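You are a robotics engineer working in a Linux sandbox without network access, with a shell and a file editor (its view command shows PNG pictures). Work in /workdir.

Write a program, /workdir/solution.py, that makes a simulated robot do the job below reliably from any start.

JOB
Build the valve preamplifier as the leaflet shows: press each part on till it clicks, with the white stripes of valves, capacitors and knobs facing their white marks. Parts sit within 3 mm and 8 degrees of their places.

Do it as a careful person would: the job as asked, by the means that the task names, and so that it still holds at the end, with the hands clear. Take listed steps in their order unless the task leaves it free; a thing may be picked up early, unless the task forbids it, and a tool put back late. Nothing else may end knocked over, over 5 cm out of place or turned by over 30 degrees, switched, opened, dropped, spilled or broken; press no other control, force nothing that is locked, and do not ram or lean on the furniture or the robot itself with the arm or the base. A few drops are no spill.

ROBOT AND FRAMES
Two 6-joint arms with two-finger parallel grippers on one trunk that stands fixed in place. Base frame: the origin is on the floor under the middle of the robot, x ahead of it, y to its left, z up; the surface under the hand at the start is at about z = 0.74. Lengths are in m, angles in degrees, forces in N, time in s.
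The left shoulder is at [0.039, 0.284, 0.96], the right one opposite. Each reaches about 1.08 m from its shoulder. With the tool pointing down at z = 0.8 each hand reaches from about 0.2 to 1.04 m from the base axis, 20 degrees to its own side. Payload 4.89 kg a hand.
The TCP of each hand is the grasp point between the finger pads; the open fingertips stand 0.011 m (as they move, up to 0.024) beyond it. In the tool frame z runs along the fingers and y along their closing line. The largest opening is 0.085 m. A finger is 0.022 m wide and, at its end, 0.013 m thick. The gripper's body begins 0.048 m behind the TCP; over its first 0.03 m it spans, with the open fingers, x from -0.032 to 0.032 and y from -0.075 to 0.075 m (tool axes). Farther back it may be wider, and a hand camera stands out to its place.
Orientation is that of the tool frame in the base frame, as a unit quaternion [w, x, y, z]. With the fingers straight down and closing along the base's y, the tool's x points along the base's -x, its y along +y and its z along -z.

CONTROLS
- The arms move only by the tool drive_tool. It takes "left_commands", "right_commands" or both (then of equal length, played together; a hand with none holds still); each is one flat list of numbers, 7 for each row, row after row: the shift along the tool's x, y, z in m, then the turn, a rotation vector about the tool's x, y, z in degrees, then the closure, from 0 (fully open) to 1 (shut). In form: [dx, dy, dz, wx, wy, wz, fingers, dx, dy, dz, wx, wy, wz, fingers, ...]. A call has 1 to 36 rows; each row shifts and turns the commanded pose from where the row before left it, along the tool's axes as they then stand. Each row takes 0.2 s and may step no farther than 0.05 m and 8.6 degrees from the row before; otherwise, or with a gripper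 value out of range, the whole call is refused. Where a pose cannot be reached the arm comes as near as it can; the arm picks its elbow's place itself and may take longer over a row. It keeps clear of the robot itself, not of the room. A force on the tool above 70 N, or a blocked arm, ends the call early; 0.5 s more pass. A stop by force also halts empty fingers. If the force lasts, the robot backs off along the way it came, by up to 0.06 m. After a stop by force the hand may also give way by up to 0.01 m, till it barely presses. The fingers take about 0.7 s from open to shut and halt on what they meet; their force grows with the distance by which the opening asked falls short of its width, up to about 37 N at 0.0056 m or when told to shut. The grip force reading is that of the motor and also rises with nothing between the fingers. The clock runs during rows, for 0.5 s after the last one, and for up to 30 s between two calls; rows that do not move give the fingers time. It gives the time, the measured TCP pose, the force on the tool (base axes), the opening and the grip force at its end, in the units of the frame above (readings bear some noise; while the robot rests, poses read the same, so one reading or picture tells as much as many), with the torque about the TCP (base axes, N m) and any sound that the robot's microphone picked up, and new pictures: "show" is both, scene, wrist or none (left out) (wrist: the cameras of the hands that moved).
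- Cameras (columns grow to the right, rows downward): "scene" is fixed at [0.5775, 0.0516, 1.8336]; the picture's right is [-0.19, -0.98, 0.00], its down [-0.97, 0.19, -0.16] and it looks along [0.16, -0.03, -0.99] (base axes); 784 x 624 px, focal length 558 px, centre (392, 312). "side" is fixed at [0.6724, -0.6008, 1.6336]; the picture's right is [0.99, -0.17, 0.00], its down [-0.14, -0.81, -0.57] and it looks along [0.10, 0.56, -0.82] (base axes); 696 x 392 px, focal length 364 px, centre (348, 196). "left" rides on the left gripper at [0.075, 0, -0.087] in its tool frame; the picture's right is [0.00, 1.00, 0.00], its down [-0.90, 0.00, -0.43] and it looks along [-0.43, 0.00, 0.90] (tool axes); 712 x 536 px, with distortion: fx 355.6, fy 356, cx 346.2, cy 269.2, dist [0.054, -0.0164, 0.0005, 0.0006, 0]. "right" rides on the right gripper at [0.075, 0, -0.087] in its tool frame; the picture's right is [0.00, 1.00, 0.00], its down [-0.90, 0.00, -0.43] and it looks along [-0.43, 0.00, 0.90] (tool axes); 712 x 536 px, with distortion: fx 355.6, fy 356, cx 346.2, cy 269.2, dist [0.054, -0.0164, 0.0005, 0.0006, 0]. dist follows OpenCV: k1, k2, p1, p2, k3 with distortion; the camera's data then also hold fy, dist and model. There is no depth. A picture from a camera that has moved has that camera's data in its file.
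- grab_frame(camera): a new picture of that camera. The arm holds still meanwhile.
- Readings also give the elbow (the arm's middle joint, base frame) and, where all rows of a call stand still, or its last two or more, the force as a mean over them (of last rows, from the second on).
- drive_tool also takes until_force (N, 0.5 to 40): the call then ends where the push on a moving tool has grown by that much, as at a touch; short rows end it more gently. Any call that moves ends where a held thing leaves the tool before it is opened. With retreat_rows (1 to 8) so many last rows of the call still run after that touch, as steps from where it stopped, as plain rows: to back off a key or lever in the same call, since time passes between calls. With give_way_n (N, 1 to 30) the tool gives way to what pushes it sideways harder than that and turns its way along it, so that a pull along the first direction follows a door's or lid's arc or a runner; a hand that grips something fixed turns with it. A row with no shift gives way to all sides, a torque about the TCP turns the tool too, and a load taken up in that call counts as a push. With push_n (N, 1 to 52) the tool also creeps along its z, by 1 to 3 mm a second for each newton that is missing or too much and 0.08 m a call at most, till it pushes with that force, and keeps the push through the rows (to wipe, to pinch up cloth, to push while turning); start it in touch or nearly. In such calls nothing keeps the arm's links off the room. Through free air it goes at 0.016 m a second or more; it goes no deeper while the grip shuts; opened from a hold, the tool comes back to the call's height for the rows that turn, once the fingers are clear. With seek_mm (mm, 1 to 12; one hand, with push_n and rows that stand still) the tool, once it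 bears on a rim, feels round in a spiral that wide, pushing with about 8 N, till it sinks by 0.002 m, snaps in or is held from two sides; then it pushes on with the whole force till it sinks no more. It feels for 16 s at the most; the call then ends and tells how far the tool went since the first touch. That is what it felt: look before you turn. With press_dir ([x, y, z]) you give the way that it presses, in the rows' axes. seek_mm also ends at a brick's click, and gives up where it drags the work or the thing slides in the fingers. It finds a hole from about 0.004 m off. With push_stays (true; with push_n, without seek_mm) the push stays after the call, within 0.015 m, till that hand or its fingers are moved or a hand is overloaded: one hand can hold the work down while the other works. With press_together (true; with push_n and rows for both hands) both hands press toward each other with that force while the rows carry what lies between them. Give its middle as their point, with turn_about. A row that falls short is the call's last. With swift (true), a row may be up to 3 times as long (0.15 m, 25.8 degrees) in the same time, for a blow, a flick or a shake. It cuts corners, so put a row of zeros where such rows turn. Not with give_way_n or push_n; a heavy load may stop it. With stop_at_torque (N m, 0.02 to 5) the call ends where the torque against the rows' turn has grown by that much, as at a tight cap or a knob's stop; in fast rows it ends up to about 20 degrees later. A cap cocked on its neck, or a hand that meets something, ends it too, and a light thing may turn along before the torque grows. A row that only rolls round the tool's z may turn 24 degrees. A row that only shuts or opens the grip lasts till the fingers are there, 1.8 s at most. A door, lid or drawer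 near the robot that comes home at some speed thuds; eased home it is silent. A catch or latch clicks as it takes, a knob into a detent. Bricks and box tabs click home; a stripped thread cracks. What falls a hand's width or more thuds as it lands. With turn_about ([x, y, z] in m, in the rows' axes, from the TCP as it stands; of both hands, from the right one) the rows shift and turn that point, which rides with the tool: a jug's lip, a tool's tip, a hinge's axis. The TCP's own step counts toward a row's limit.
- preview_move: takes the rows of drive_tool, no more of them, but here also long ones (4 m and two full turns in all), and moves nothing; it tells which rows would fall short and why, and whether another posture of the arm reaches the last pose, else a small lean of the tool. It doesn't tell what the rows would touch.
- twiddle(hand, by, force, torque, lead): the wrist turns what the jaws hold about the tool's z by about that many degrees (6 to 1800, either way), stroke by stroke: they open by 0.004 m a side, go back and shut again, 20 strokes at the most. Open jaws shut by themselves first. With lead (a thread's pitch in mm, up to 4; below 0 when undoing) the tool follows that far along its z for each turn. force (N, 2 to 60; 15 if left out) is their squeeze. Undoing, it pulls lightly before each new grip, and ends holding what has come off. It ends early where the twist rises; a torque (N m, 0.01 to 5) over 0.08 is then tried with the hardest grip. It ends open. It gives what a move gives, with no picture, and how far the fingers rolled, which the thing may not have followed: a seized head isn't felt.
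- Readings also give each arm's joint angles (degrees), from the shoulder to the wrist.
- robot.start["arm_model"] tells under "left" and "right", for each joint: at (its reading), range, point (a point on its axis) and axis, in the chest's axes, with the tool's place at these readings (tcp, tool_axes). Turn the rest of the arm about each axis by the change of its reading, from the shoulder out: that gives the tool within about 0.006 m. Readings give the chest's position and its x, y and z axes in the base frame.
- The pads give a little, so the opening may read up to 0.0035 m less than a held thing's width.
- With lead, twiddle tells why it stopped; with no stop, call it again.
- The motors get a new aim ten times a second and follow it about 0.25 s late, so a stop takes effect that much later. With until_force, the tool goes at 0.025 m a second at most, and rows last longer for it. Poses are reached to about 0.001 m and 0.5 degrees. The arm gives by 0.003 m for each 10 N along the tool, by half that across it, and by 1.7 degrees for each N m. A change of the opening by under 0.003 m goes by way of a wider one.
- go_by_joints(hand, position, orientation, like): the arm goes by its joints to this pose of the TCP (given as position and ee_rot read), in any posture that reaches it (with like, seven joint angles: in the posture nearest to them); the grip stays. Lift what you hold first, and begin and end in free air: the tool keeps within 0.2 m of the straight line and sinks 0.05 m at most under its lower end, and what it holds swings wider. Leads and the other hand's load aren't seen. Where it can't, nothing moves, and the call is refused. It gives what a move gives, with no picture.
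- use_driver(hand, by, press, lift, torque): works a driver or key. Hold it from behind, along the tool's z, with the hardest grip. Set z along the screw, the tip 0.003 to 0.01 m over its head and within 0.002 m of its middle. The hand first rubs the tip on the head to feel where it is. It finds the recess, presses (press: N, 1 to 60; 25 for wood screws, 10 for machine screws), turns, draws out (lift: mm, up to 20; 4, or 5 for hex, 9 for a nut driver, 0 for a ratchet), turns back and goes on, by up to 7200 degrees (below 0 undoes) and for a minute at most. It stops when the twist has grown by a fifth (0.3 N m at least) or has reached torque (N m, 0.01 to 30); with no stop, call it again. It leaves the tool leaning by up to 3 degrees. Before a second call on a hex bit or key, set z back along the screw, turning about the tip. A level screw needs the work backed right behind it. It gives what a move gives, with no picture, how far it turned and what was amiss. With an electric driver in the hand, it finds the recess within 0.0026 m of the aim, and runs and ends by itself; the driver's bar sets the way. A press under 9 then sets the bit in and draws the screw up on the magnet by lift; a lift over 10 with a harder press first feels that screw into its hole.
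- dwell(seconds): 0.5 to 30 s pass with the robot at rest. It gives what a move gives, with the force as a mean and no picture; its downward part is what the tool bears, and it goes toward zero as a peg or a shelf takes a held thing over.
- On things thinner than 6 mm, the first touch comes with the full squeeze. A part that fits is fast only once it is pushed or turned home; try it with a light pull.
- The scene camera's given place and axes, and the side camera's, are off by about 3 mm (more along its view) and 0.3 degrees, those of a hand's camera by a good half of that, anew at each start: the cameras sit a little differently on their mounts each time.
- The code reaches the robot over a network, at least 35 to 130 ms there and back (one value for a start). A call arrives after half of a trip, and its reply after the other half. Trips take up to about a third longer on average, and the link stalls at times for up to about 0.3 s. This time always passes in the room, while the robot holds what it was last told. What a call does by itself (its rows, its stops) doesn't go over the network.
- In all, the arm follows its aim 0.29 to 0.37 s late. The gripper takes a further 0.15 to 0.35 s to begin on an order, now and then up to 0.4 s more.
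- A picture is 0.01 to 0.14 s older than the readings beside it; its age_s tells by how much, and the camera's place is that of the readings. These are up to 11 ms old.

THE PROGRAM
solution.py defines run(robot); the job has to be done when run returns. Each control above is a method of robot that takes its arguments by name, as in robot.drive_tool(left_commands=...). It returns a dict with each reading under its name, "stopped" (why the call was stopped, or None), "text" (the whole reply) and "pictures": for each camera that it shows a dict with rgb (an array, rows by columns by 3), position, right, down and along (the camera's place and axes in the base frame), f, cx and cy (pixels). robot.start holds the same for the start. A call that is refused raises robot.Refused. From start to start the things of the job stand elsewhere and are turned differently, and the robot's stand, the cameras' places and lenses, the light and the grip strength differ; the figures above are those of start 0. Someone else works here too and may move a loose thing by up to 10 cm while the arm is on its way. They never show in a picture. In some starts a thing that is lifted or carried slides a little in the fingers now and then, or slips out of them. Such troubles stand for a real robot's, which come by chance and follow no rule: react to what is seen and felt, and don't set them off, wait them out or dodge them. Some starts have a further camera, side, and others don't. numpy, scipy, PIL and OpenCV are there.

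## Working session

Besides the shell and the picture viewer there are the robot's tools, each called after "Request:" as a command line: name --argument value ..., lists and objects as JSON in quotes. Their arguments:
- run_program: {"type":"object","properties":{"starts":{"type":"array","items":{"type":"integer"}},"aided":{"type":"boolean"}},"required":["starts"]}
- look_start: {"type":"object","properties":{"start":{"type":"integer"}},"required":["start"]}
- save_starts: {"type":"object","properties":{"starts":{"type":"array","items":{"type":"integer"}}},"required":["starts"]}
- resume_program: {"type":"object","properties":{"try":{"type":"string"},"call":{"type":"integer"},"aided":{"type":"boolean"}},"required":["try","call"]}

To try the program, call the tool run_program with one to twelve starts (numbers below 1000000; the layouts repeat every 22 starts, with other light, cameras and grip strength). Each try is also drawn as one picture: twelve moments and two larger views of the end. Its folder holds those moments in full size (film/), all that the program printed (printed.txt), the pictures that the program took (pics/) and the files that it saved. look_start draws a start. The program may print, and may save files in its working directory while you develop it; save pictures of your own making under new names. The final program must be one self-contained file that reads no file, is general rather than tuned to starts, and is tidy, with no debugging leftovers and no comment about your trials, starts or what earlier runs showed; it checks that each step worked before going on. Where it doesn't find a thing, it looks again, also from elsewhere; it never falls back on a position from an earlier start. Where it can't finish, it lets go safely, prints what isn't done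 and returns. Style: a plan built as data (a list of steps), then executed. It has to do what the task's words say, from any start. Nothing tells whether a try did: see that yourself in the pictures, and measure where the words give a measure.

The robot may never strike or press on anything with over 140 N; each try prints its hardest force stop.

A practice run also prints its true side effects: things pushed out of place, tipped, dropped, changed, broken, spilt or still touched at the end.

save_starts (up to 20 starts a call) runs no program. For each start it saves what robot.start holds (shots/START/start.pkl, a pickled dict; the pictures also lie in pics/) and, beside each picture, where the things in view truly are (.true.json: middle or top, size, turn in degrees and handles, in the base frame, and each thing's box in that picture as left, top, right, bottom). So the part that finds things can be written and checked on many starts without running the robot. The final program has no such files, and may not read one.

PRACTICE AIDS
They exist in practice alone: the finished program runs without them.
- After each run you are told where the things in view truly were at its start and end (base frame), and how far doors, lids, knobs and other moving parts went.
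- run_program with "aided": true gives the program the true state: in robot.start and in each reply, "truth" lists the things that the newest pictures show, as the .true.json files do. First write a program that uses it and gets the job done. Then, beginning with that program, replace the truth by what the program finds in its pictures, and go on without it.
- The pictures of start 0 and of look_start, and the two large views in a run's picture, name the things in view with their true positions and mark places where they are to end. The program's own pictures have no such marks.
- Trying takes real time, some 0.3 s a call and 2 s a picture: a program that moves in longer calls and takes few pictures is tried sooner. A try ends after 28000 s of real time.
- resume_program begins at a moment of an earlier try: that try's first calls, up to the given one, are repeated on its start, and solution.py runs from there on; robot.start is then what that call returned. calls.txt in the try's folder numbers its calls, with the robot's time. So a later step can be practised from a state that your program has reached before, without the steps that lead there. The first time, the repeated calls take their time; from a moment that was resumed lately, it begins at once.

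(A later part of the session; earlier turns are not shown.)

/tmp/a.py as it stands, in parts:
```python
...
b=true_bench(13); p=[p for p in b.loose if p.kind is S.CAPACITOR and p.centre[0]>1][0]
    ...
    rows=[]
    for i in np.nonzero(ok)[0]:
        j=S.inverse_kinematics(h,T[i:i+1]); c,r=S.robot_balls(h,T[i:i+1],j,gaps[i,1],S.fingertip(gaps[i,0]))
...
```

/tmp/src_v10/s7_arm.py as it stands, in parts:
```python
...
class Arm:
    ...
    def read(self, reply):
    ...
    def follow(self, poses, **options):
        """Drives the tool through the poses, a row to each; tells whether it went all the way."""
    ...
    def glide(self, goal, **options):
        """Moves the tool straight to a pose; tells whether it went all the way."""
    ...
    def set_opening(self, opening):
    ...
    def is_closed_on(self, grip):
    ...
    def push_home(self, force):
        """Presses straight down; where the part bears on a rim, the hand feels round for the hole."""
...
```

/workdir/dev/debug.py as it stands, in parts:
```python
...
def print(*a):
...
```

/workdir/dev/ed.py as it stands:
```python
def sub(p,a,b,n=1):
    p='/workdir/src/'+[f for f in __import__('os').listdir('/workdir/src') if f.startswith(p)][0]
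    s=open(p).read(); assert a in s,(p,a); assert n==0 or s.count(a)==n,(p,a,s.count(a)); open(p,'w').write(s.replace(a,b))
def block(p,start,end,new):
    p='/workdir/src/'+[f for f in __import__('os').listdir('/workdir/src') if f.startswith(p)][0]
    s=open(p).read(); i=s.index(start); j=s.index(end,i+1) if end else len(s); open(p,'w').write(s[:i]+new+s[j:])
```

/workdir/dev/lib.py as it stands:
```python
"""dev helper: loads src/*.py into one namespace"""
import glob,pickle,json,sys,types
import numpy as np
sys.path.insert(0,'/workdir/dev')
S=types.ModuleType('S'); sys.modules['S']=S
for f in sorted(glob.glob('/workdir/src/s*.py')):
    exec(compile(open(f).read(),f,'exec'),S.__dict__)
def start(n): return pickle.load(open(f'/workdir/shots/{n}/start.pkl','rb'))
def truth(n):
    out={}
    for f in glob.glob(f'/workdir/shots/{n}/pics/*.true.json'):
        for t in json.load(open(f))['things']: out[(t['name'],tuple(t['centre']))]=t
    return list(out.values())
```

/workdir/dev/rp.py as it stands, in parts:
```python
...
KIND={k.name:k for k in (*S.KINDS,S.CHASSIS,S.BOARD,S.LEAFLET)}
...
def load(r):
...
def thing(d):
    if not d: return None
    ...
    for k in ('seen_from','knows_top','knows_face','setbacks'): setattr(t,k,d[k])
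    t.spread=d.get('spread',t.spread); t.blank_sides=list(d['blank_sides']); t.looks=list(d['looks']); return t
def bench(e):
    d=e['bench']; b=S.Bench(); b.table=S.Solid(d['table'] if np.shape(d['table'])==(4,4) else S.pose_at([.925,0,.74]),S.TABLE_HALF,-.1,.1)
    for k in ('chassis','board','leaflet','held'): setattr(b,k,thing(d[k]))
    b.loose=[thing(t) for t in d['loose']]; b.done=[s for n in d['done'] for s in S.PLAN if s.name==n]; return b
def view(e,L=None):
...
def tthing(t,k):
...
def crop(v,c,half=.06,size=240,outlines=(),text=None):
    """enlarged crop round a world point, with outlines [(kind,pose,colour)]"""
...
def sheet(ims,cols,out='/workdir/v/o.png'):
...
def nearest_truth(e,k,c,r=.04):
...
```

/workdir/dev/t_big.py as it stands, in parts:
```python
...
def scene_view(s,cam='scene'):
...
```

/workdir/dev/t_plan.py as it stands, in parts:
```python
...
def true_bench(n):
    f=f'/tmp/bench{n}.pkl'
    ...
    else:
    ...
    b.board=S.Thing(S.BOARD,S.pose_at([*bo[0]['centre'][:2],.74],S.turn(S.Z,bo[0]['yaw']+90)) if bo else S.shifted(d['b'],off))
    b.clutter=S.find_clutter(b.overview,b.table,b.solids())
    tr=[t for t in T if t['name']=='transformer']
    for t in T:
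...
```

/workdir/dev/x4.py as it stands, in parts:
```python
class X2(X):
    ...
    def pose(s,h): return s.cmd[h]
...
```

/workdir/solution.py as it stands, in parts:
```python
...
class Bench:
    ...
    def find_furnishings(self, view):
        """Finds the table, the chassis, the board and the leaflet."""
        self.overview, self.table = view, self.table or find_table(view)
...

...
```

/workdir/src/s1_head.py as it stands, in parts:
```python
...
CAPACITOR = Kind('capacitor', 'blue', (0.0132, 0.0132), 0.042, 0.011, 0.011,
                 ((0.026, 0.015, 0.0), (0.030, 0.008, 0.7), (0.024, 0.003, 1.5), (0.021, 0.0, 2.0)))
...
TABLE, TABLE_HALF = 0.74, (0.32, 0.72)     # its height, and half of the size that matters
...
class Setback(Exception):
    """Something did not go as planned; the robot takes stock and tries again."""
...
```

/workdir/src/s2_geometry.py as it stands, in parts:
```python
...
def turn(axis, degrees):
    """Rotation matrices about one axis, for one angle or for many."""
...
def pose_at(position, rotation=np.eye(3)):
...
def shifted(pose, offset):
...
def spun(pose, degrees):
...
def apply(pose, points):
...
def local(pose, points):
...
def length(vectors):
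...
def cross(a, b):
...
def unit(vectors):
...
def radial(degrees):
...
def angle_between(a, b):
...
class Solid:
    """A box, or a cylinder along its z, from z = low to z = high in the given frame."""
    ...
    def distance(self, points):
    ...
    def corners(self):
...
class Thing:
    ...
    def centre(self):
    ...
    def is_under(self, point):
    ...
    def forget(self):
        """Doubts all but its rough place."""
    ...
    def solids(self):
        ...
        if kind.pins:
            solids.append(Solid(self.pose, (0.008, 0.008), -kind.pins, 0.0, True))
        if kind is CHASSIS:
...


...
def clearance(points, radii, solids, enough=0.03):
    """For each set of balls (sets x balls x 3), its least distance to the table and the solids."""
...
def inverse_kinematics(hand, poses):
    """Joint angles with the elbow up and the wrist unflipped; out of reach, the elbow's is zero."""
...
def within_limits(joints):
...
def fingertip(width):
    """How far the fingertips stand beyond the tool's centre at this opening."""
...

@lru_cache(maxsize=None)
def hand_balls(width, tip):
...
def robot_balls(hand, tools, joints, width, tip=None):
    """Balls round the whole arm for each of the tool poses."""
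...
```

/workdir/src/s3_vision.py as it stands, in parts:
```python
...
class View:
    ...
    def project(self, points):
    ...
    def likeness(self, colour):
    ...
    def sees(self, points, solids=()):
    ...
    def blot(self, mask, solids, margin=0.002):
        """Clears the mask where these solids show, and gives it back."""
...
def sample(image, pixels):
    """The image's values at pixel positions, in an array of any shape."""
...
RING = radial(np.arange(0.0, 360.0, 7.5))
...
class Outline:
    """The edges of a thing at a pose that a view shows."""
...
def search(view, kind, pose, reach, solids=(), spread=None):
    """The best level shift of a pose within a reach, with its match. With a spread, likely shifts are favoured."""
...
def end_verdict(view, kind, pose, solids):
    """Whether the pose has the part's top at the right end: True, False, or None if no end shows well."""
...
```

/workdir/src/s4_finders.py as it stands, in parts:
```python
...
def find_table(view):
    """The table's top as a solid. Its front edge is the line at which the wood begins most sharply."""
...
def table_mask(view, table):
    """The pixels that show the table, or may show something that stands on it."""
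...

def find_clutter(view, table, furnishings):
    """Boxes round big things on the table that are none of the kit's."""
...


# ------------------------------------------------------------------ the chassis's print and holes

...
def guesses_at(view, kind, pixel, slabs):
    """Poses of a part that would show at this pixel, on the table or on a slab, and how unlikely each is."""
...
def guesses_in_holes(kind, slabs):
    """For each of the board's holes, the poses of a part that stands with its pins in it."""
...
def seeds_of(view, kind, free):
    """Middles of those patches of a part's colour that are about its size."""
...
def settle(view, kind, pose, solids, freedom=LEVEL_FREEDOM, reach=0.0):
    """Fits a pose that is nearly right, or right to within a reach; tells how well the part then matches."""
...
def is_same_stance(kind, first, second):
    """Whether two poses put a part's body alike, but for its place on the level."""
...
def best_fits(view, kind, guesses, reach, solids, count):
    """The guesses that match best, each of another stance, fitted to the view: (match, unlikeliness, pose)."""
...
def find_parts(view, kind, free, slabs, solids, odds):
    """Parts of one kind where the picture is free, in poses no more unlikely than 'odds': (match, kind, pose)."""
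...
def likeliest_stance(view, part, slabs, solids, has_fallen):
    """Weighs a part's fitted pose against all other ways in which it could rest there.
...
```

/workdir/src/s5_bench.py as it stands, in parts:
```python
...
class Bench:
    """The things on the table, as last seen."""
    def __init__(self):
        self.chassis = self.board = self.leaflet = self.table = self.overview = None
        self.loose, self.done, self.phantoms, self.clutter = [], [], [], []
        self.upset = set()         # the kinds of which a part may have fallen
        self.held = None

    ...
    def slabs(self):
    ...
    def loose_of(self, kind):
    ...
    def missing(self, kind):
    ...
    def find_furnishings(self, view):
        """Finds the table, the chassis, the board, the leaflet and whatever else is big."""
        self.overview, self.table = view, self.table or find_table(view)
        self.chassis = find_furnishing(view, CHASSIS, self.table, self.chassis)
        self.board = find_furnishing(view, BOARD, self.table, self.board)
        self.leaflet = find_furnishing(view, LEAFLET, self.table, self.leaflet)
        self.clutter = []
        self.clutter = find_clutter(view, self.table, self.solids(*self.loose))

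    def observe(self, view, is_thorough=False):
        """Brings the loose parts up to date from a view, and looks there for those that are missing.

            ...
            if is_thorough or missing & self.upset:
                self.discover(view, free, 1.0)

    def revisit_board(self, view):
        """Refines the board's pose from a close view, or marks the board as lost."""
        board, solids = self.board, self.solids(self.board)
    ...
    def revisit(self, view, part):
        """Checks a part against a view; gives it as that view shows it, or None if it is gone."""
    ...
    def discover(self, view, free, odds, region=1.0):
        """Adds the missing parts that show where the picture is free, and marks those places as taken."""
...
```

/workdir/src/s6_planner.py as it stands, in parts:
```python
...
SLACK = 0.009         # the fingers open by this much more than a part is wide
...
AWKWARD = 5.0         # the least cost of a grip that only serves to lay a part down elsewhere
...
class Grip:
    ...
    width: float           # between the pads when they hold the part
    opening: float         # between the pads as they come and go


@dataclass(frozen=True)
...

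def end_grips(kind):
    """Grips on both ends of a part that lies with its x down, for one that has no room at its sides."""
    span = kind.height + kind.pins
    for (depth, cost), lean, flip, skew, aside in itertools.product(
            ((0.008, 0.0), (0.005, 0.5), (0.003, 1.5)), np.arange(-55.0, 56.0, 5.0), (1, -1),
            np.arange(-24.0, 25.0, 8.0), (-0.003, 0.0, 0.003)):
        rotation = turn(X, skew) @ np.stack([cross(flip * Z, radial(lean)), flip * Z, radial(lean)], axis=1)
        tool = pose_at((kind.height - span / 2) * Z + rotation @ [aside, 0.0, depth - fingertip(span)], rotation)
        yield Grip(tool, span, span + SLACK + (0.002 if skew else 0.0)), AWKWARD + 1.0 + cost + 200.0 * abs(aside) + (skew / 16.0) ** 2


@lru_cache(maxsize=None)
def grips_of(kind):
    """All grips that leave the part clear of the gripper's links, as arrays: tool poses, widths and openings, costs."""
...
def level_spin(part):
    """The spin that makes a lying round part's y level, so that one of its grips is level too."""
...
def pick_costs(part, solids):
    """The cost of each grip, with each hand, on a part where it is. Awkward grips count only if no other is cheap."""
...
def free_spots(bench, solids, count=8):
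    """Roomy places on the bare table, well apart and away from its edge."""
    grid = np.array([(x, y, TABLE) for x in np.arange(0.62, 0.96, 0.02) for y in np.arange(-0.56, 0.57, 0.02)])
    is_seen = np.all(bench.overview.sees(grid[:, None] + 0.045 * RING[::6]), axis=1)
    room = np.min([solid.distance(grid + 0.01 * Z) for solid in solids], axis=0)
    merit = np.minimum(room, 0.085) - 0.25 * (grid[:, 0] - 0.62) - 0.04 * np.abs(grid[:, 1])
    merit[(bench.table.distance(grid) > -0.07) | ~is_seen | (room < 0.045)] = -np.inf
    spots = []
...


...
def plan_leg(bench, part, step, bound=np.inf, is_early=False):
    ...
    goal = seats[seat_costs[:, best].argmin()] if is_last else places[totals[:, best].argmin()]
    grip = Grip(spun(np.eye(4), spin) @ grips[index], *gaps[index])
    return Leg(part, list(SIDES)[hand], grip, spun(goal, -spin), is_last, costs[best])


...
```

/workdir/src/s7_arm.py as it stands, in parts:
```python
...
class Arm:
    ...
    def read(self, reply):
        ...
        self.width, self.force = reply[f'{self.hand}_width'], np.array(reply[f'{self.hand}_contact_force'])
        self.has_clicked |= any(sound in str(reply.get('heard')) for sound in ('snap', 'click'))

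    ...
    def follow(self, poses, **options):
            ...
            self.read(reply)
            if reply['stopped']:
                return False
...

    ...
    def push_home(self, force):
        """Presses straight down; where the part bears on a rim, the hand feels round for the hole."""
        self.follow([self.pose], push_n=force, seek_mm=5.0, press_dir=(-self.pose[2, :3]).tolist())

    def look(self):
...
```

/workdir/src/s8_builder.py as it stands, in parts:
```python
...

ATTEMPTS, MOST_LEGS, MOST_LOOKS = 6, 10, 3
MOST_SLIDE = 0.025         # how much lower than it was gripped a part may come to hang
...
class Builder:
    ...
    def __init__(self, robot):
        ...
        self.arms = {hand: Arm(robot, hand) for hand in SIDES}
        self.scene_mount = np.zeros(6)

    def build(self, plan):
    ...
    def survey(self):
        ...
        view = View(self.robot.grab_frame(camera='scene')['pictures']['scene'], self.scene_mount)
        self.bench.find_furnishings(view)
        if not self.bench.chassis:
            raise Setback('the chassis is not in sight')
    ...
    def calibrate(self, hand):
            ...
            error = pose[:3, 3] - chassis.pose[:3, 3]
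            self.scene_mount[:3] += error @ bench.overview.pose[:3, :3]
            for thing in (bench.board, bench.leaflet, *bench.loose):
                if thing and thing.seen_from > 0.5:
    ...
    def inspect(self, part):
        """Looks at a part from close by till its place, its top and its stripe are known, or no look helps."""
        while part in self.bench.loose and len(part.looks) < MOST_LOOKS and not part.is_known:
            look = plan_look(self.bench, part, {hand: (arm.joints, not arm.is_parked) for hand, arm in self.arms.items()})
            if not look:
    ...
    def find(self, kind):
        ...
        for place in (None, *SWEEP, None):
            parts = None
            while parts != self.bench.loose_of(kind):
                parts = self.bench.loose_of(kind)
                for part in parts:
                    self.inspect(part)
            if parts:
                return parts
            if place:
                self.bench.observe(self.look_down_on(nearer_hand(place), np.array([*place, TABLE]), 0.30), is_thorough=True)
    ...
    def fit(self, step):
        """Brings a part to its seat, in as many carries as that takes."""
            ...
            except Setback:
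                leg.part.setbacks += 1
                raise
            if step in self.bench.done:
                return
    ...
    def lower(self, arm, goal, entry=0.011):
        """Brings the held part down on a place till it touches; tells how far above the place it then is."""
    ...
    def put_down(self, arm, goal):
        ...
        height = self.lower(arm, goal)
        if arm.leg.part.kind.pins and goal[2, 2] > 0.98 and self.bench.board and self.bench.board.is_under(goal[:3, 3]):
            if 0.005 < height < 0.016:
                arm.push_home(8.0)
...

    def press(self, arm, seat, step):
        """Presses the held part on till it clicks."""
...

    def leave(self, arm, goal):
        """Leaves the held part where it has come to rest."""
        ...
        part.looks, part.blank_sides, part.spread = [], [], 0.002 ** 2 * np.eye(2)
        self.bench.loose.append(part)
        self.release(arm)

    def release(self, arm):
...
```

```bash
cd /workdir/dev; sed -i 's/for i in np.nonzero(ok)\[0\]:/for i in np.nonzero(ok\&(gaps[:,0]<.03)\&(cost>=5))[0]:/' /tmp/a.py; python3 /tmp/a.py; cat > /tmp/b.py <<'E'
import sys; sys.path.insert(0,'/workdir/dev')
from t_parts import *
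for n,c in ((0,[0.627, 0.238, 0.78]),(3,[0.636, 0.217, 0.78]),(12,[0.63, -0.047, 0.78]),(13,[0.622, -0.033, 0.78])):
    v=scene_view(start(n)); b=S.Bench(); b.find_furnishings(v)
    free=v.blot(S.table_mask(v,b.table),b.solids(b.board))
    print(n,[(round(float(s),2),p[:3,3].round(3).tolist()) for s,k,p in S.find_parts(v,S.VALVE,free,b.slabs(),b.solids(b.board),0) if S.length(p[:2,3]-c[:2])<.03],[(x.centre.round(2).tolist(),x.half.round(2).tolist()) for x in b.clutter],round(float(b.table.distance(np.array(c))),3))
E
python3 /tmp/b.py
```

```text
[ 1.029 -0.013  0.753] [-0.17  0.98  0.  ] [-0.205 -0.083  0.013] [(array([0.87, 0.53, 0.78]), array([0.07, 0.08, 0.04]))]
left 105
   (np.float64(8.25), [0.026, 0.058], 50, 23, {'chassis': -18.6, 'leaflet': 3.5, 'board': 3.5, 'loose': -18.0, 'none': 3.5, 'own': 3.5})
   (np.float64(8.25), [0.026, 0.058], 50, 23, {'chassis': -18.6, 'leaflet': 3.5, 'board': -9.8, 'loose': -18.0, 'none': 3.5, 'own': 3.5})
   (np.float64(7.25), [0.026, 0.058], 50, 21, {'chassis': -19.6, 'leaflet': 0.9, 'board': 0.9, 'loose': -18.4, 'none': 0.9, 'own': 0.9})
   (np.float64(7.25), [0.026, 0.058], 50, 21, {'chassis': -19.6, 'leaflet': 0.9, 'board': -12.4, 'loose': -18.4, 'none': 0.9, 'own': 0.9})
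right 345
0 [] [([0.84, 0.67, 0.78], [0.11, 0.11, 0.04])] -0.02
3 [] [([0.84, 0.69, 0.78], [0.11, 0.07, 0.04]), ([0.81, -0.74, 0.78], [0.05, 0.21, 0.04])] -0.019
12 [(0.05, [0.622, -0.074, 0.751])] [([0.86, 0.54, 0.78], [0.03, 0.09, 0.04])] -0.018
13 [] [([0.87, 0.53, 0.78], [0.07, 0.08, 0.04])] -0.01
```

```bash
cd /workdir/dev; cat > /tmp/a.py <<'E'
import sys; sys.path.insert(0,'/workdir/dev')
from t_plan import *
from scipy.optimize import differential_evolution
b=true_bench(13); p=[p for p in b.loose if p.kind is S.CAPACITOR and p.centre[0]>1][0]
k=p.kind; P=S.spun(p.pose,S.level_spin(p)); sol=b.solids(p); X,Y,Z=np.eye(3)
def tool(x,flip):
    depth,lean,skew,aside,roll=x; span=.053
    R=S.turn(X,skew)@np.stack([S.cross(flip*Z,S.radial(lean)),flip*Z,S.radial(lean)],axis=1)@S.turn(X,roll)
    return (P@S.pose_at((k.height-span/2)*Z+R@[aside,0,depth-S.fingertip(span)],R))[None]
def f(x,h,flip,verbose=False):
    T=tool(x,flip); j=S.inverse_kinematics(h,T); c,r=S.robot_balls(h,T,j,.064,S.fingertip(.053))
    pen=np.maximum(S.JOINT_LOW-j[0],0).sum()+np.maximum(j[0]-S.JOINT_HIGH,0).sum()+(3*T[0,2,2]**2 if j[0,2]<1 else 0)
    j2=S.inverse_kinematics(h,S.shifted(T,.1*Z)); pen+=max(12-j2[0,2],0)
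    g=S.clearance(c,r,sol)[0]
    if verbose:
        d=np.min([s.distance(c[0]) for s in sol],0)-r; i=d.argmin(); print(h,flip,np.round(x,4),'gap %.1f'%(1000*g),'pen',pen,'ball',S.local(T[0],c[0,i]).round(3),r[i],j.round())
    return -1000*g+10*pen
for h in S.SIDES:
    for flip in (1,-1):
        for rl in (0.01,12):
            r=differential_evolution(f,[(.003,.009),(-60,60),(-30,30),(-.004,.004),(-rl,rl)],args=(h,flip),maxiter=25,popsize=8,seed=0,polish=False); f(r.x,h,flip,True)
E
python3 /tmp/a.py; cat > /tmp/b.py <<'E'
import sys; sys.path.insert(0,'/workdir/dev')
from rp import *
ims=[]
for s in (45,46,48,49,50,51,53,54,55,56,60,63):
    L=load((10,s)); e=[L[n] for n in sorted(L) if L[n]['camera']=='scene'][0]; v=view(e); b=S.Bench(); b.find_furnishings(v); t0=time.time(); b.observe(v,True)
    print(s,len(b.loose),[k.name for k in S.KINDS if b.missing(k)],round(time.time()-t0),end='; ')
    im=v.rgb[...,::-1].astype(np.uint8).copy()
    for c in b.clutter: cv2.polylines(im,[v.project(c.corners()[[0,2,6,4]]).round().astype(np.int32)],True,(255,0,255),2)
    ims.append(cv2.resize(im[:520],None,fx=.4,fy=.4,interpolation=cv2.INTER_AREA))
sheet(ims,4)
E
python3 /tmp/b.py
```

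```text
left 1 [ 4.60000e-03 -4.61829e+01  2.15022e+01 -3.20000e-03 -4.30000e-03] gap -7.3 pen 0.0 ball [ 0.082  0.    -0.101] 0.023 [[ 18.  91.  12. 149.  95.   5.]]
left 1 [ 5.20000e-03 -4.19134e+01  1.75783e+01 -3.70000e-03  1.04606e+01] gap -1.6 pen 0.0 ball [ 0.02  -0.039 -0.043] 0.0 [[ 16.  90.  12. 145.  85.   6.]]
left -1 [ 3.00000e-03 -4.66229e+01  1.52156e+01 -3.70000e-03  7.70000e-03] gap -14.9 pen 0.0 ball [-0.043  0.004 -0.096] 0.017 [[  20.   92.   12.  149.  100. -170.]]
left -1 [ 3.10000e-03 -4.19890e+01  1.27408e+01  3.90000e-03 -1.07750e+01] gap -1.0 pen 0.0 ball [-0.02   0.039 -0.043] 0.0 [[  17.   90.   13.  146.   89. -170.]]
right 1 [ 3.50000e-03 -3.39058e+01 -1.10198e+01  2.00000e-03 -9.00000e-03] gap -13.8 pen 0.0 ball [ 0.082  0.    -0.101] 0.023 [[ 14.  88.  12. 134.  86.  -6.]]
right 1 [ 3.20000e-03 -3.26023e+01  8.96800e-01  1.50000e-03 -1.16755e+01] gap -12.2 pen 0.0 ball [ 0.082  0.    -0.101] 0.023 [[ 13.  87.  13. 133.  80.   3.]]
right -1 [ 3.30000e-03 -3.55644e+01 -1.58534e+01  4.00000e-03 -3.20000e-03] gap 2.1 pen 0.0 ball [-0.02  -0.039 -0.043] 0.0 [[ 13.  88.  12. 135.  83. 170.]]
right -1 [ 3.20000e-03 -3.54415e+01 -1.87440e+01  3.40000e-03 -2.71150e+00] gap 1.8 pen 0.0 ball [-0.043 -0.004 -0.096] 0.017 [[ 14.  88.  13. 135.  84. 168.]]
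45 14 [] 4; 46 14 [] 5; 48 14 [] 5; 49 14 [] 5; 50 14 [] 5; 51 14 [] 4; 53 14 [] 4; 54 14 [] 4; 55 14 [] 5; 56 14 [] 4; 60 14 [] 5; 63 14 [] 6; 
```

View /workdir/v/o.png

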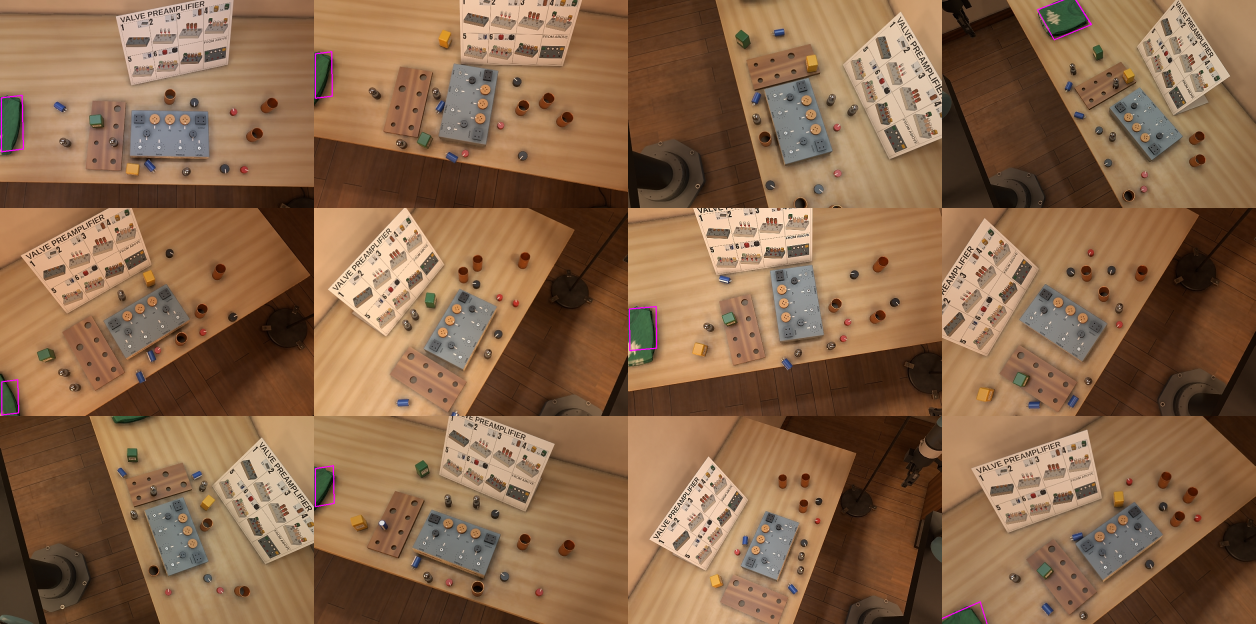

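```bash
cd /workdir/dev; cat > /tmp/e.py <<'E'
from ed import *
block('s4','def find_clutter','# ------------------------------------------------------------------ the chassis\'s print','''class Ground:
    """A map of the table in cells of 0.01 m, which tells where big things stand that are none of the kit's."""

    def __init__(self, table):
        ticks = (np.arange(0.015 - half, half, 0.01) for half in TABLE_HALF)
        self.cells = apply(table.pose, np.stack(np.meshgrid(*ticks, [0.0]), axis=-1)[:, :, 0])
        self.is_bare, self.is_covered = np.zeros((2, *self.cells.shape[:2]), bool)

    def enter(self, view, solids):
        is_seen = view.sees(self.cells, solids) & (unit(view.eye - self.cells)[..., 2] > 0.4)
        is_foreign = sample(view.likeness('foreign'), view.project(self.cells)) > 0.5
        self.is_bare |= is_seen & ~is_foreign
        self.is_covered |= is_seen & is_foreign

    def clutter(self):
        patches = cv2.morphologyEx((self.is_covered & ~self.is_bare).astype(np.uint8), cv2.MORPH_OPEN, np.ones((3, 3)))
        count, labels = cv2.connectedComponents(patches)
        boxes = []
        for cells in (self.cells[labels == index] for index in range(1, count)):
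            if len(cells) > 50:
                middle, sides, yaw = cv2.minAreaRect(cells[:, :2].astype(np.float32))
                boxes.append(Solid(pose_at([*middle, TABLE], turn(Z, yaw)), np.array(sides) / 2 + 0.005, 0.0, 0.07))
        return boxes


''')
sub('s5','''        self.clutter = []
        self.clutter = find_clutter(view, self.table, self.solids(*self.loose))
''','''        self.ground = self.ground or Ground(self.table)
''')
sub('s5','"""Finds the table, the chassis, the board, the leaflet and whatever else is big."""','"""Finds the table, the chassis, the board and the leaflet."""')
sub('s5','self.table = self.overview = None','self.table = self.ground = None')
sub('s5','''        self.overview, self.table = view, self.table or find_table(view)
''','''        self.table = self.table or find_table(view)
        self.ground = self.ground or Ground(self.table)
''')
sub('s5','''self.leaflet)
        self.ground = self.ground or Ground(self.table)
''','''self.leaflet)
''')
sub('s5','''                self.discover(view, free, 1.0)
''','''                self.discover(view, free, 1.0)
        self.ground.enter(view, [solid for solid in self.solids() if solid not in self.clutter])
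        self.clutter = self.ground.clutter()
''')
sub('s6','''    grid = np.array([(x, y, TABLE) for x in np.arange(0.62, 0.96, 0.02) for y in np.arange(-0.56, 0.57, 0.02)])
    is_seen = np.all(bench.overview.sees(grid[:, None] + 0.045 * RING[::6]), axis=1)
''','''    is_bare = cv2.erode(bench.ground.is_bare.astype(np.uint8), np.ones((7, 7))) > 0
    grid = bench.ground.cells[is_bare][::2]
    grid = grid[(grid[:, 0] < 0.95) & (np.abs(grid[:, 1]) < 0.57)]
''')
sub('s6',' | ~is_seen | ',' | ')
sub('s8','''            self.scene_mount[:3] += error @ bench.overview.pose[:3, :3]
''','''            self.scene_mount[:3] += error @ self.scene_axes
''')
sub('s8','''        self.scene_mount = np.zeros(6)
''','''        self.scene_mount, self.scene_axes = np.zeros(6), np.eye(3)
''')
sub('s8','''        self.bench.find_furnishings(view)
''','''        self.scene_axes = view.pose[:3, :3]
        self.bench.find_furnishings(view)
''')
sub('s2','''            solids.append(Solid(self.pose, (0.008, 0.008), -kind.pins, 0.0, True))''','''            solids.append(Solid(self.pose, [0.005 if kind is CAPACITOR else 0.009] * 2, -kind.pins, 0.0, True))''')
block('s6','def end_grips','@lru_cache','''def end_grips(kind):
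    """Grips on both ends of a part that lies with its x down, on its pins' tips or above them."""
    holds = [(kind.height + kind.pins, depth, aside, cost + 200.0 * abs(aside))
             for depth, cost in ((0.008, 1.0), (0.004, 2.0)) for aside in (-0.003, 0.0, 0.003)]
    holds += [(kind.height, -0.0063, aside, 3.0 + 100.0 * abs(aside)) for aside in (-0.009, 0.0, 0.009)]
    for (span, depth, aside, cost), lean, flip, skew in itertools.product(
            holds, np.arange(-55.0, 56.0, 5.0), (1, -1), np.arange(-24.0, 25.0, 8.0)):
        rotation = turn(X, skew) @ np.stack([cross(flip * Z, radial(lean)), flip * Z, radial(lean)], axis=1)
        tool = pose_at((kind.height - span / 2) * Z + rotation @ [aside, 0.0, depth - fingertip(span)], rotation)
        yield Grip(tool, span, span + SLACK + 0.00025 * abs(skew)), AWKWARD + cost + (skew / 16.0) ** 2


''')
E
PYTHONPATH=. python3 /tmp/e.py; python3 - <<'E'
s=open('t_plan.py').read()
s=s.replace("    b.clutter=S.find_clutter(b.overview,b.table,b.solids())\n","    b.ground=S.Ground(b.table); b.ground.enter(b.overview,b.solids()); b.clutter=b.ground.clutter()\n")
open('t_plan.py','w').write(s)
s=open('rp.py').read()
s=s.replace("    for k in ('chassis','board','leaflet','held')","    b.ground=S.Ground(b.table); b.upset={KIND[k] for k in d.get('upset',())}\n    for k in ('chassis','board','leaflet','held')")
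s=s.replace("t.spread=d.get(","t.certainty=d.get('certainty',0.); t.spread=d.get(")
open('rp.py','w').write(s)
E
cat > /tmp/a.py <<'E'
import sys; sys.path.insert(0,'/workdir/dev')
from t_plan import *
b=true_bench(13); p=[p for p in b.loose if p.kind is S.CAPACITOR and p.centre[0]>1][0]
G,gaps,cost=S.grips_of(p.kind); P=S.spun(p.pose,S.level_spin(p)); T=P@G
names={'all':b.solids(p),'none':[]}
for h in S.SIDES:
    ok=S.within_limits(S.inverse_kinematics(h,T))&S.within_limits(S.inverse_kinematics(h,S.shifted(T,.1*S.Z)))&(T[:,2,2]<-.15)
    rows=[]
    for i in np.nonzero(ok)[0]:
        j=S.inverse_kinematics(h,T[i:i+1]); c,r=S.robot_balls(h,T[i:i+1],j,gaps[i,1],S.fingertip(gaps[i,0]))
        d={k:float(S.clearance(c,r,v)[0]) for k,v in names.items()}; own=float(S.clearance(c+[0,0,0],r,p.solids())[0])
        if own>.001: rows.append((min(d.values()),cost[i],gaps[i].round(3).tolist(),round(float(np.degrees(np.arccos(-T[i,2,2])))),round(j[0,2]),{k:round(1000*v,1) for k,v in d.items()},round(own*1000,1)))
    rows.sort(key=lambda r:-r[0]); print(h,ok.sum())
    for r in rows[:4]: print('  ',r[1:])
t0=time.time(); print(S.pick_costs(p,b.solids(p)).min(),time.time()-t0)
E
python3 /tmp/a.py; python3 t_plan.py 13
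```

```text
left 125
   (np.float64(11.15), [0.042, 0.057], 45, 21, {'all': -2.9, 'none': 16.3}, 4.8)
   (np.float64(10.25), [0.042, 0.057], 40, 19, {'all': -6.3, 'none': 11.0}, 4.7)
   (np.float64(11.15), [0.042, 0.057], 35, 14, {'all': -8.7, 'none': 6.9}, 4.5)
   (np.float64(10.25), [0.042, 0.057], 45, 25, {'all': -9.1, 'none': 9.9}, 4.7)
right 359
   (np.float64(9.15), [0.042, 0.053], 40, 14, {'all': 5.8, 'none': 16.8}, 4.1)
   (np.float64(8.0), [0.053, 0.066], 35, 14, {'all': 1.5, 'none': 3.6}, 3.6)
   (np.float64(11.15), [0.042, 0.057], 40, 23, {'all': 1.1, 'none': 16.8}, 2.4)
   (np.float64(9.15), [0.042, 0.053], 45, 22, {'all': -0.1, 'none': 16.3}, 4.3)
10.354968338039287 0.1987752914428711
13 19 [capac rEL 10.4]>r0 l0u>r30 l30u>l0 l60u>l30 r45u>l0 57
```

```bash
cd /workdir/dev; cat > /tmp/e.py <<'E'
from ed import *
sub('s7','''        self.has_clicked |= any''','''        self.stop = reply.get('stopped') or ''
        self.has_clicked |= any''')
sub('s7',"            if reply['stopped']:","            if self.stop:")
sub('s7','''        """Presses straight down; where the part bears on a rim, the hand feels round for the hole."""
        self.follow([self.pose], push_n=force, seek_mm=5.0, press_dir=(-self.pose[2, :3]).tolist())
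''','''        """Presses straight down, feeling round for the hole; tells whether the part has found it."""
        self.follow([self.pose], push_n=force, seek_mm=5.0, press_dir=(-self.pose[2, :3]).tolist())
        return self.has_clicked or 'it sank' in self.stop
''')
sub('s8','ATTEMPTS, MOST_LEGS, MOST_LOOKS = 6, 10, 3','ATTEMPTS, MOST_LEGS, MOST_LOOKS = 6, 12, 3')
sub('s8','''        while part in self.bench.loose and len(part.looks) < MOST_LOOKS and not part.is_known:
            look''','''        for _ in range(2 * MOST_LOOKS):
            if part not in self.bench.loose or len(part.looks) >= MOST_LOOKS or part.is_known:
                break
            look''')
sub('s8','its place, its top and its stripe are known','its place, its stance, its top and its stripe are known')
sub('s8','''            parts = None
            while parts != self.bench.loose_of(kind):
                parts = self.bench.loose_of(kind)
                for part in parts:
                    self.inspect(part)
            if parts:
                return parts
''','''            for _ in range(MOST_LOOKS):
                parts = self.bench.loose_of(kind)
                for part in parts:
                    self.inspect(part)
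                if parts == self.bench.loose_of(kind):
                    break
            if self.bench.loose_of(kind):
                return self.bench.loose_of(kind)
''')
sub('s8','''                leg.part.setbacks += 1
''','''                leg.part.setbacks += 1
                self.bench.upset.add(leg.part.kind)
''')
block('s8','    def press(self','    def leave','''    def engage(self, arm, seat, entry):
        """Feels for the way in, on the seat and then round it; tells whether the held part has found it."""
        for offset in (0.0, *(0.0035 * radial([0.0, 120.0, 240.0]))):
            if self.lower(arm, shifted(seat, offset), entry) > entry + MOST_SLIDE or not arm.is_closed_on(arm.leg.grip):
                break
            if arm.has_clicked or arm.push_home(18.0):
                return True
            arm.glide(shifted(arm.pose, 0.004 * Z))
        return False

    def press(self, arm, seat, step):
        """Presses the held part on till it clicks; one that sticks halfway is given slack to right itself."""
        arm.has_clicked = False
        for attempt in range(3 if self.engage(arm, seat, step.kind.entry) else 0):
            if arm.has_clicked or not arm.is_closed_on(arm.leg.grip):
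                break
            if attempt:
                arm.set_opening(arm.leg.grip.width + 0.005)
                arm.set_opening(0.0)
            arm.push_home(26.0)
        if not arm.has_clicked:
            self.bench.chassis.seen_from = np.inf
            raise Setback(f'{step.name} did not click')
        self.bench.done.append(step)
        self.release(arm)

''')
sub('s8','''        self.bench.loose.append(part)
        self.release(arm)
''','''        if arm.leg.grip.is_awkward:
            part.forget()
        self.bench.loose.append(part)
        self.release(arm)
''')
sub('s6','''    opening: float         # between the pads as they come and go
''','''    opening: float         # between the pads as they come and go
    is_awkward: bool = False
''')
sub('s6','grips[index], *gaps[index])','grips[index], *gaps[index], not is_exact[index])')
sub('s8','''        if arm.leg.part.kind.pins and goal[2, 2] > 0.98 and self.bench.board and self.bench.board.is_under(goal[:3, 3]):
            if 0.005''','''        if arm.leg.part.kind.pins and goal[2, 2] > 0.98 and self.bench.board and self.bench.board.is_under(goal[:3, 3]):
            if 0.005''')
E
PYTHONPATH=. python3 /tmp/e.py
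cat > t_stance.py <<'E'
"""replays close views: does the stance competition give the true stance?"""
from rp import *
import sys
from collections import defaultdict
run=int(sys.argv[1]); step=int(sys.argv[2]); st=defaultdict(list); t0=time.time(); cnt=0
def right(p,t):
    c=S.apply(p.pose,[0,0,p.kind.height/2]); tl=S.angle_between(p.pose[:3,2],S.Z); 
    return S.length(c-t['centre'])<(.0095 if p.kind.pins else .005) and abs(min(tl,180-tl)-min(t['tilt'],180-t['tilt']))<12
for s in map(int,sys.argv[3:]):
    L=load((run,s))
    for n,e in L.items():
        if not e['file'] or not e['arm'] or not e['truth']: continue
        b=bench(e); v=None
        for p in list(b.loose):
            k=p.kind; t=nearest_truth(e,k,p.centre,.03)
            if not t: continue
            fallen=t['tilt']>20 and k is not S.CAPACITOR
            v=v or view(e,L)
            if S.length(p.centre-v.eye)>.3 or S.Outline(v,k,p.pose,b.solids(p,b.board)).share<.8: continue
            cnt+=1
            if not fallen and cnt%step: continue
            if fallen: b.upset.add(k)
            p.certainty=0.; sh=b.revisit(v,p); ok=sh and right(sh,t)
            st[k.name+('*' if fallen else 'L' if t['tilt']>20 else '')].append((bool(ok),p.certainty))
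            if not ok: print(s,n,k.name,'lost' if not sh else ((1000*(sh.centre-t['centre'])).round().tolist(),round(S.angle_between(sh.pose[:3,2],S.Z)),t['tilt'],round(float(p.certainty),2)))
for k,v in st.items():
    v=np.array(v); print(k,len(v),'right',int(v[:,0].sum()),'lead pct',np.percentile(v[v[:,0]>0,1],[0,10,25,50]).round(2) if v[:,0].any() else '')
print(time.time()-t0)
E
(timeout 560 python3 t_stance.py 10 6 45 46 48 49 50 51 > /tmp/s1.txt 2>&1 &); timeout 560 python3 t_stance.py 10 6 53 54 55 56 60 63; sleep 20; cat /tmp/s1.txt
```

```text
53 33 valve ([-7.0, -13.0, 6.0], 0, 0, 0.13)
55 43 valve ([-5.0, -11.0, 6.0], 0, 0, 0.0)
55 224 shield ([-5.0, -9.0, -0.0], 90, 90, 0.05)
56 25 valve ([-1.0, -12.0, 6.0], 0, 0, 0.1)
56 360 yellow transformer ([9.0, 4.0, -0.0], 90, 90, 0.08)
yellow transformer 2 right 2 lead pct [0.16 0.17 0.18 0.21]
capacitorL 16 right 16 lead pct [0.17 0.23 0.28 0.33]
valve 19 right 16 lead pct [0.18 0.2  0.22 0.25]
red knob 12 right 12 lead pct [0.18 0.19 0.2  0.22]
black knob 13 right 13 lead pct [0.   0.16 0.18 0.21]
shield 8 right 8 lead pct [0.34 0.35 0.35 0.39]
capacitor 2 right 2 lead pct [0.27 0.28 0.3  0.33]
green transformer 2 right 2 lead pct [0.3  0.3  0.31 0.32]
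shield* 15 right 14 lead pct [0.08 0.12 0.22 0.29]
yellow transformer* 26 right 25 lead pct [0.05 0.06 0.09 0.14]
108.38769721984863
49 26 valve ([-10.0, -7.0, 6.0], 0, 0, 0.14)
49 277 green transformer ([-11.0, -9.0, -4.0], 90, 90, 0.03)
49 288 green transformer ([9.0, -13.0, 17.0], 0, 90, 0.0)
51 28 valve ([-9.0, -1.0, 6.0], 0, 0, 0.19)
shield 10 right 10 lead pct [0.32 0.32 0.33 0.36]
green transformer 6 right 6 lead pct [0.15 0.18 0.21 0.23]
valve 15 right 13 lead pct [0.17 0.18 0.2  0.23]
black knob 10 right 10 lead pct [0.19 0.2  0.21 0.23]
capacitorL 15 right 15 lead pct [0.   0.16 0.22 0.27]
capacitor 3 right 3 lead pct [0.19 0.23 0.29 0.39]
red knob 5 right 5 lead pct [0.17 0.18 0.19 0.21]
yellow transformer 5 right 5 lead pct [0.24 0.25 0.27 0.29]
green transformer* 14 right 12 lead pct [0.03 0.06 0.09 0.11]
87.0869607925415
```

```bash
cd /workdir/dev; cat >> rp.py <<'E'
def case(r,n,k,c=None,size=200,upset=False):
    """crop of a part before (green) and after (magenta) a revisit"""
    L=load(r); e=L[n]; b=bench(e); v=view(e,L); out=[]
    for p in b.loose_of(k):
        if S.length(p.centre-v.eye)>.3 or S.Outline(v,k,p.pose,b.solids(p,b.board)).share<.55 or (c is not None and S.length(p.centre[:2]-c)>.04): continue
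        if upset: b.upset.add(k)
        t=nearest_truth(e,k,p.centre); old=p.pose.copy(); p.certainty=0.; c0=p.centre; sol=b.solids(p,b.board); sh=b.revisit(v,p)
        sc=S.settle(v,k,sh.pose,sol)[0] if sh else 0
        st=S.settle(v,k,S.search(v,k,tthing(t,k).pose,.003,sol)[1],sol)[0] if t else 0
        print(r,n,k.name,'before',t and (1000*(c0-t['centre'])).round().tolist(),'after',t and sh and (1000*(sh.centre-t['centre'])).round().tolist(),'score %.2f true %.2f'%(sc,st),'blend',t and (1000*(p.centre-t['centre'])).round().tolist())
        out.append(crop(v,c0,.055,size,[(k,old,(0,255,0))]+([(k,sh.pose,(255,0,255))] if sh else []),'%d/%d'%(r[1],n)))
    return out
E
cat > /tmp/a.py <<'E'
import sys; sys.path.insert(0,'/workdir/dev')
from rp import *
ims=[]
for s,n in ((53,33),(55,43),(56,25),(49,26),(51,28)): ims+=case((10,s),n,S.VALVE,size=240)
for s,n,k in ((55,224,S.SHIELD),(56,360,S.OUTPUT),(49,277,S.INPUT),(49,288,S.INPUT)): ims+=case((10,s),n,k,size=240,upset=True)
sheet(ims,5)
E
python3 /tmp/a.py
```

```text
(10, 53) 33 valve before [-2.0, -1.0, 6.0] after [-7.0, -13.0, 6.0] score 0.74 true 0.71 blend [-2.0, -1.0, 6.0]
(10, 53) 33 valve before [-0.0, 1.0, 6.0] after [-8.0, -4.0, 6.0] score 0.67 true 0.64 blend [-7.0, -3.0, 6.0]
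(10, 55) 43 valve before [0.0, 0.0, 6.0] after [-0.0, 0.0, 6.0] score 0.87 true 0.86 blend [-0.0, 0.0, 6.0]
(10, 55) 43 valve before [0.0, 1.0, 6.0] after [-5.0, -11.0, 6.0] score 0.63 true 0.57 blend [-5.0, -10.0, 6.0]
(10, 56) 25 valve before [-1.0, -1.0, 6.0] after [-1.0, -1.0, 6.0] score 0.77 true 0.78 blend [-1.0, -1.0, 6.0]
(10, 56) 25 valve before [-0.0, -1.0, 6.0] after [-1.0, -12.0, 6.0] score 0.76 true 0.75 blend [-1.0, -2.0, 6.0]
(10, 49) 26 valve before [-0.0, 1.0, 6.0] after [-10.0, -7.0, 6.0] score 0.82 true 0.83 blend [-0.0, 1.0, 6.0]
(10, 51) 28 valve before [-1.0, -0.0, 6.0] after [-9.0, -1.0, 6.0] score 0.75 true 0.78 blend [-3.0, -1.0, 6.0]
(10, 51) 28 valve before [-2.0, -0.0, 6.0] after [-9.0, -5.0, 6.0] score 0.82 true 0.79 blend [-5.0, -3.0, 6.0]
(10, 55) 224 shield before [-18.0, -0.0, 12.0] after [-5.0, -9.0, -0.0] score 0.64 true 0.87 blend [-5.0, -9.0, -0.0]
(10, 56) 360 yellow transformer before [-0.0, -12.0, 17.0] after [9.0, 4.0, -0.0] score 0.71 true 0.44 blend [9.0, 4.0, -0.0]
(10, 49) 277 green transformer before [-8.0, -13.0, 17.0] after [-11.0, -9.0, -4.0] score 0.64 true 0.37 blend [-11.0, -9.0, -4.0]
(10, 49) 288 green transformer before [-7.0, -18.0, 17.0] after [9.0, -13.0, 17.0] score 0.89 true 0.40 blend [8.0, -13.0, 17.0]
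```

View /workdir/v/o.png

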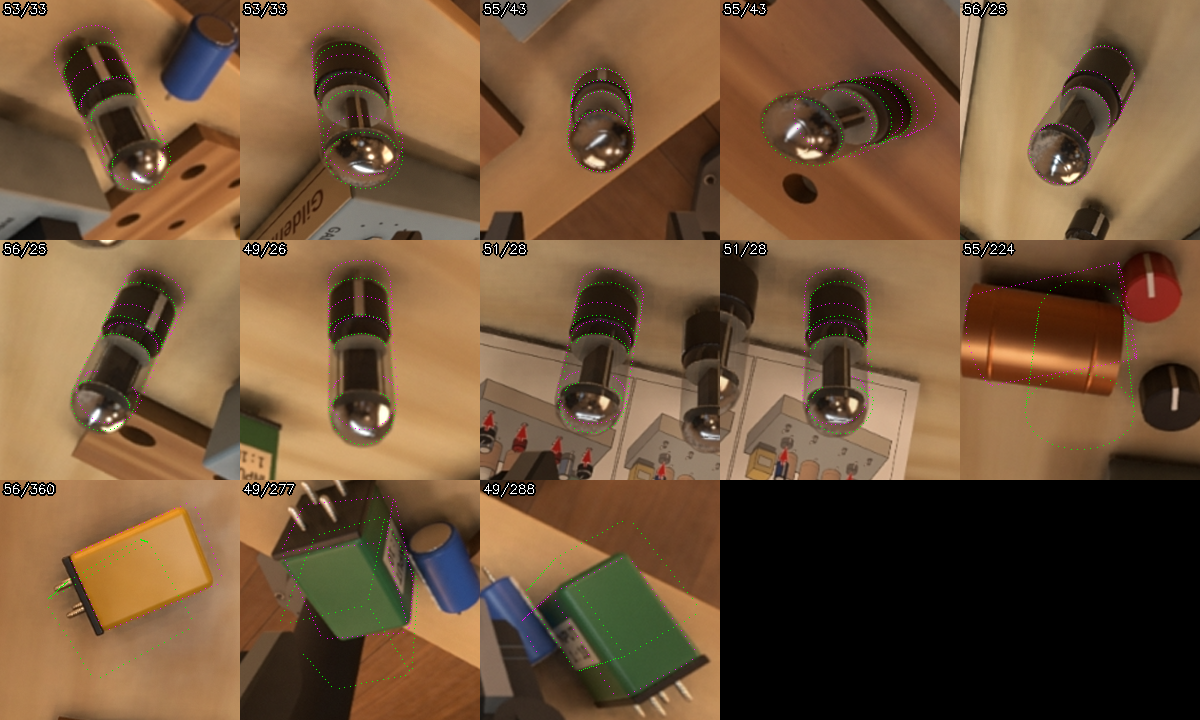

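```bash
cd /workdir/dev; cat > /tmp/e.py <<'E'
from ed import *
block('s4','def likeliest_stance','def turn_in_hand','''def likeliest_stance(view, part, slabs, solids, has_fallen):
    """Weighs a part's fitted pose against the other ways in which it could rest there.

    Gives the best one's match and pose, and its lead over the next.
    """
    kind, pixel, scale = part.kind, view.project(part.centre), view.scale(part.centre)
    near = cv2.circle(np.zeros_like(view.usable), tuple(pixel.round().astype(int).tolist()), int(0.065 * scale), 1.0, -1)
    seeds = [seed for seed in seeds_of(view, kind, near)[:1] if 0.006 < length(seed - pixel) / scale < 0.035]
    guesses = [guess for place in (pixel, *seeds) for guess in guesses_at(view, kind, place, slabs)]
    for middle, poses in guesses_in_holes(kind, slabs):
        guesses += poses if length(view.project(middle) - pixel) < 0.015 * scale else []
    guesses = [(pose, 0.0 if has_fallen else penalty) for pose, penalty in guesses]
    own = min([penalty for pose, penalty in guesses if is_same_stance(kind, pose, part.pose)], default=0.0)
    if kind.is_round and part.is_upright:
        guesses = [guess for guess in guesses if not is_same_stance(kind, guess[0], part.pose)]
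    fits = []
    for score, penalty, pose in [(settle(view, kind, part.pose, solids)[0], own - 0.03, part.pose),
                                 *best_fits(view, kind, guesses, 0.012, solids, 4)]:
        is_wrong_way_up = kind.pins and abs(pose[2, 2]) > 0.9 and end_verdict(view, kind, pose, solids) is False
        fits.append((score - penalty - (0.2 if is_wrong_way_up else 0.0), score, pose))
    merit, score, pose = max(fits, key=lambda fit: fit[0])
    return score, pose, merit - max([fit[0] for fit in fits if not is_same_stance(kind, fit[2], pose)], default=0.0)


''')
E
PYTHONPATH=. python3 /tmp/e.py; python3 /tmp/a.py;  (timeout 500 python3 t_stance.py 10 2 45 46 48 49 50 51 > /tmp/s1.txt 2>&1 &); timeout 500 python3 t_stance.py 10 2 53 54 55 56 60 63; sleep 10; cat /tmp/s1.txt
```

```text
(10, 53) 33 valve before [-2.0, -1.0, 6.0] after [-7.0, -13.0, 6.0] score 0.74 true 0.71 blend [-2.0, -1.0, 6.0]
(10, 53) 33 valve before [-0.0, 1.0, 6.0] after [-7.0, -6.0, 6.0] score 0.63 true 0.64 blend [-6.0, -5.0, 6.0]
(10, 55) 43 valve before [0.0, 0.0, 6.0] after [-0.0, 0.0, 6.0] score 0.87 true 0.86 blend [-0.0, 0.0, 6.0]
(10, 55) 43 valve before [0.0, 1.0, 6.0] after [1.0, 1.0, 6.0] score 0.58 true 0.57 blend [0.0, 1.0, 6.0]
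(10, 56) 25 valve before [-1.0, -1.0, 6.0] after [-1.0, -1.0, 6.0] score 0.77 true 0.78 blend [-1.0, -1.0, 6.0]
(10, 56) 25 valve before [-0.0, -1.0, 6.0] after [-1.0, -12.0, 6.0] score 0.76 true 0.75 blend [-1.0, -2.0, 6.0]
(10, 49) 26 valve before [-0.0, 1.0, 6.0] after [-10.0, -7.0, 6.0] score 0.82 true 0.83 blend [-0.0, 1.0, 6.0]
(10, 51) 28 valve before [-1.0, -0.0, 6.0] after [-9.0, -1.0, 6.0] score 0.75 true 0.78 blend [-3.0, -1.0, 6.0]
(10, 51) 28 valve before [-2.0, -0.0, 6.0] after [-9.0, -5.0, 6.0] score 0.79 true 0.79 blend [-5.0, -3.0, 6.0]
(10, 55) 224 shield before [-18.0, -0.0, 12.0] after [-0.0, 1.0, -0.0] score 0.87 true 0.87 blend [-0.0, 1.0, -0.0]
(10, 56) 360 yellow transformer before [-0.0, -12.0, 17.0] after [9.0, 4.0, -0.0] score 0.71 true 0.44 blend [9.0, 4.0, -0.0]
(10, 49) 277 green transformer before [-8.0, -13.0, 17.0] after [-3.0, -4.0, -0.0] score 0.72 true 0.37 blend [-3.0, -4.0, -0.0]
(10, 49) 288 green transformer before [-7.0, -18.0, 17.0] after [9.0, -13.0, 17.0] score 0.89 true 0.40 blend [8.0, -13.0, 17.0]
53 33 valve ([-7.0, -13.0, 6.0], 0, 0, 0.13)
55 31 valve ([9.0, -8.0, 6.0], 0, 0, 0.0)
56 25 valve ([-1.0, -12.0, 6.0], 0, 0, 0.1)
56 27 valve ([-13.0, -10.0, 6.0], 0, 0, 0.12)
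56 41 valve ([-4.0, -12.0, 6.0], 0, 0, 0.11)
56 360 yellow transformer ([9.0, 4.0, -0.0], 90, 90, 0.08)
shield 24 right 24 lead pct [0.27 0.31 0.35 0.42]
valve 56 right 51 lead pct [0.1  0.15 0.21 0.24]
yellow transformer 8 right 8 lead pct [0.11 0.14 0.16 0.21]
green transformer 12 right 12 lead pct [0.11 0.17 0.19 0.25]
capacitorL 43 right 43 lead pct [0.13 0.21 0.27 0.3 ]
red knob 33 right 33 lead pct [0.15 0.19 0.2  0.22]
black knob 35 right 35 lead pct [0.   0.15 0.18 0.21]
capacitor 10 right 10 lead pct [0.2  0.26 0.29 0.39]
shield* 15 right 15 lead pct [0.18 0.19 0.23 0.28]
yellow transformer* 26 right 25 lead pct [0.05 0.06 0.09 0.14]
217.0839283466339
45 30 valve ([15.0, -7.0, 6.0], 0, 0, 0.0)
46 5 valve ([-7.0, -11.0, 6.0], 0, 0, 0.18)
49 26 valve ([-10.0, -7.0, 6.0], 0, 0, 0.14)
49 288 green transformer ([9.0, -13.0, 17.0], 0, 90, 0.0)
51 28 valve ([-9.0, -1.0, 6.0], 0, 0, 0.19)
51 30 valve ([1.0, 10.0, 6.0], 0, 0, 0.04)
51 33 valve ([-5.0, -10.0, 6.0], 0, 0, 0.03)
capacitorL 55 right 55 lead pct [0.   0.18 0.22 0.3 ]
shield 29 right 29 lead pct [0.32 0.33 0.35 0.41]
green transformer 17 right 17 lead pct [0.15 0.18 0.21 0.24]
valve 40 right 34 lead pct [0.04 0.13 0.18 0.21]
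yellow transformer 11 right 11 lead pct [0.21 0.21 0.23 0.29]
black knob 23 right 23 lead pct [0.15 0.18 0.2  0.23]
capacitor 10 right 10 lead pct [0.19 0.37 0.4  0.45]
red knob 25 right 25 lead pct [0.16 0.17 0.19 0.22]
green transformer* 14 right 13 lead pct [0.03 0.06 0.09 0.11]
189.11634802818298
```

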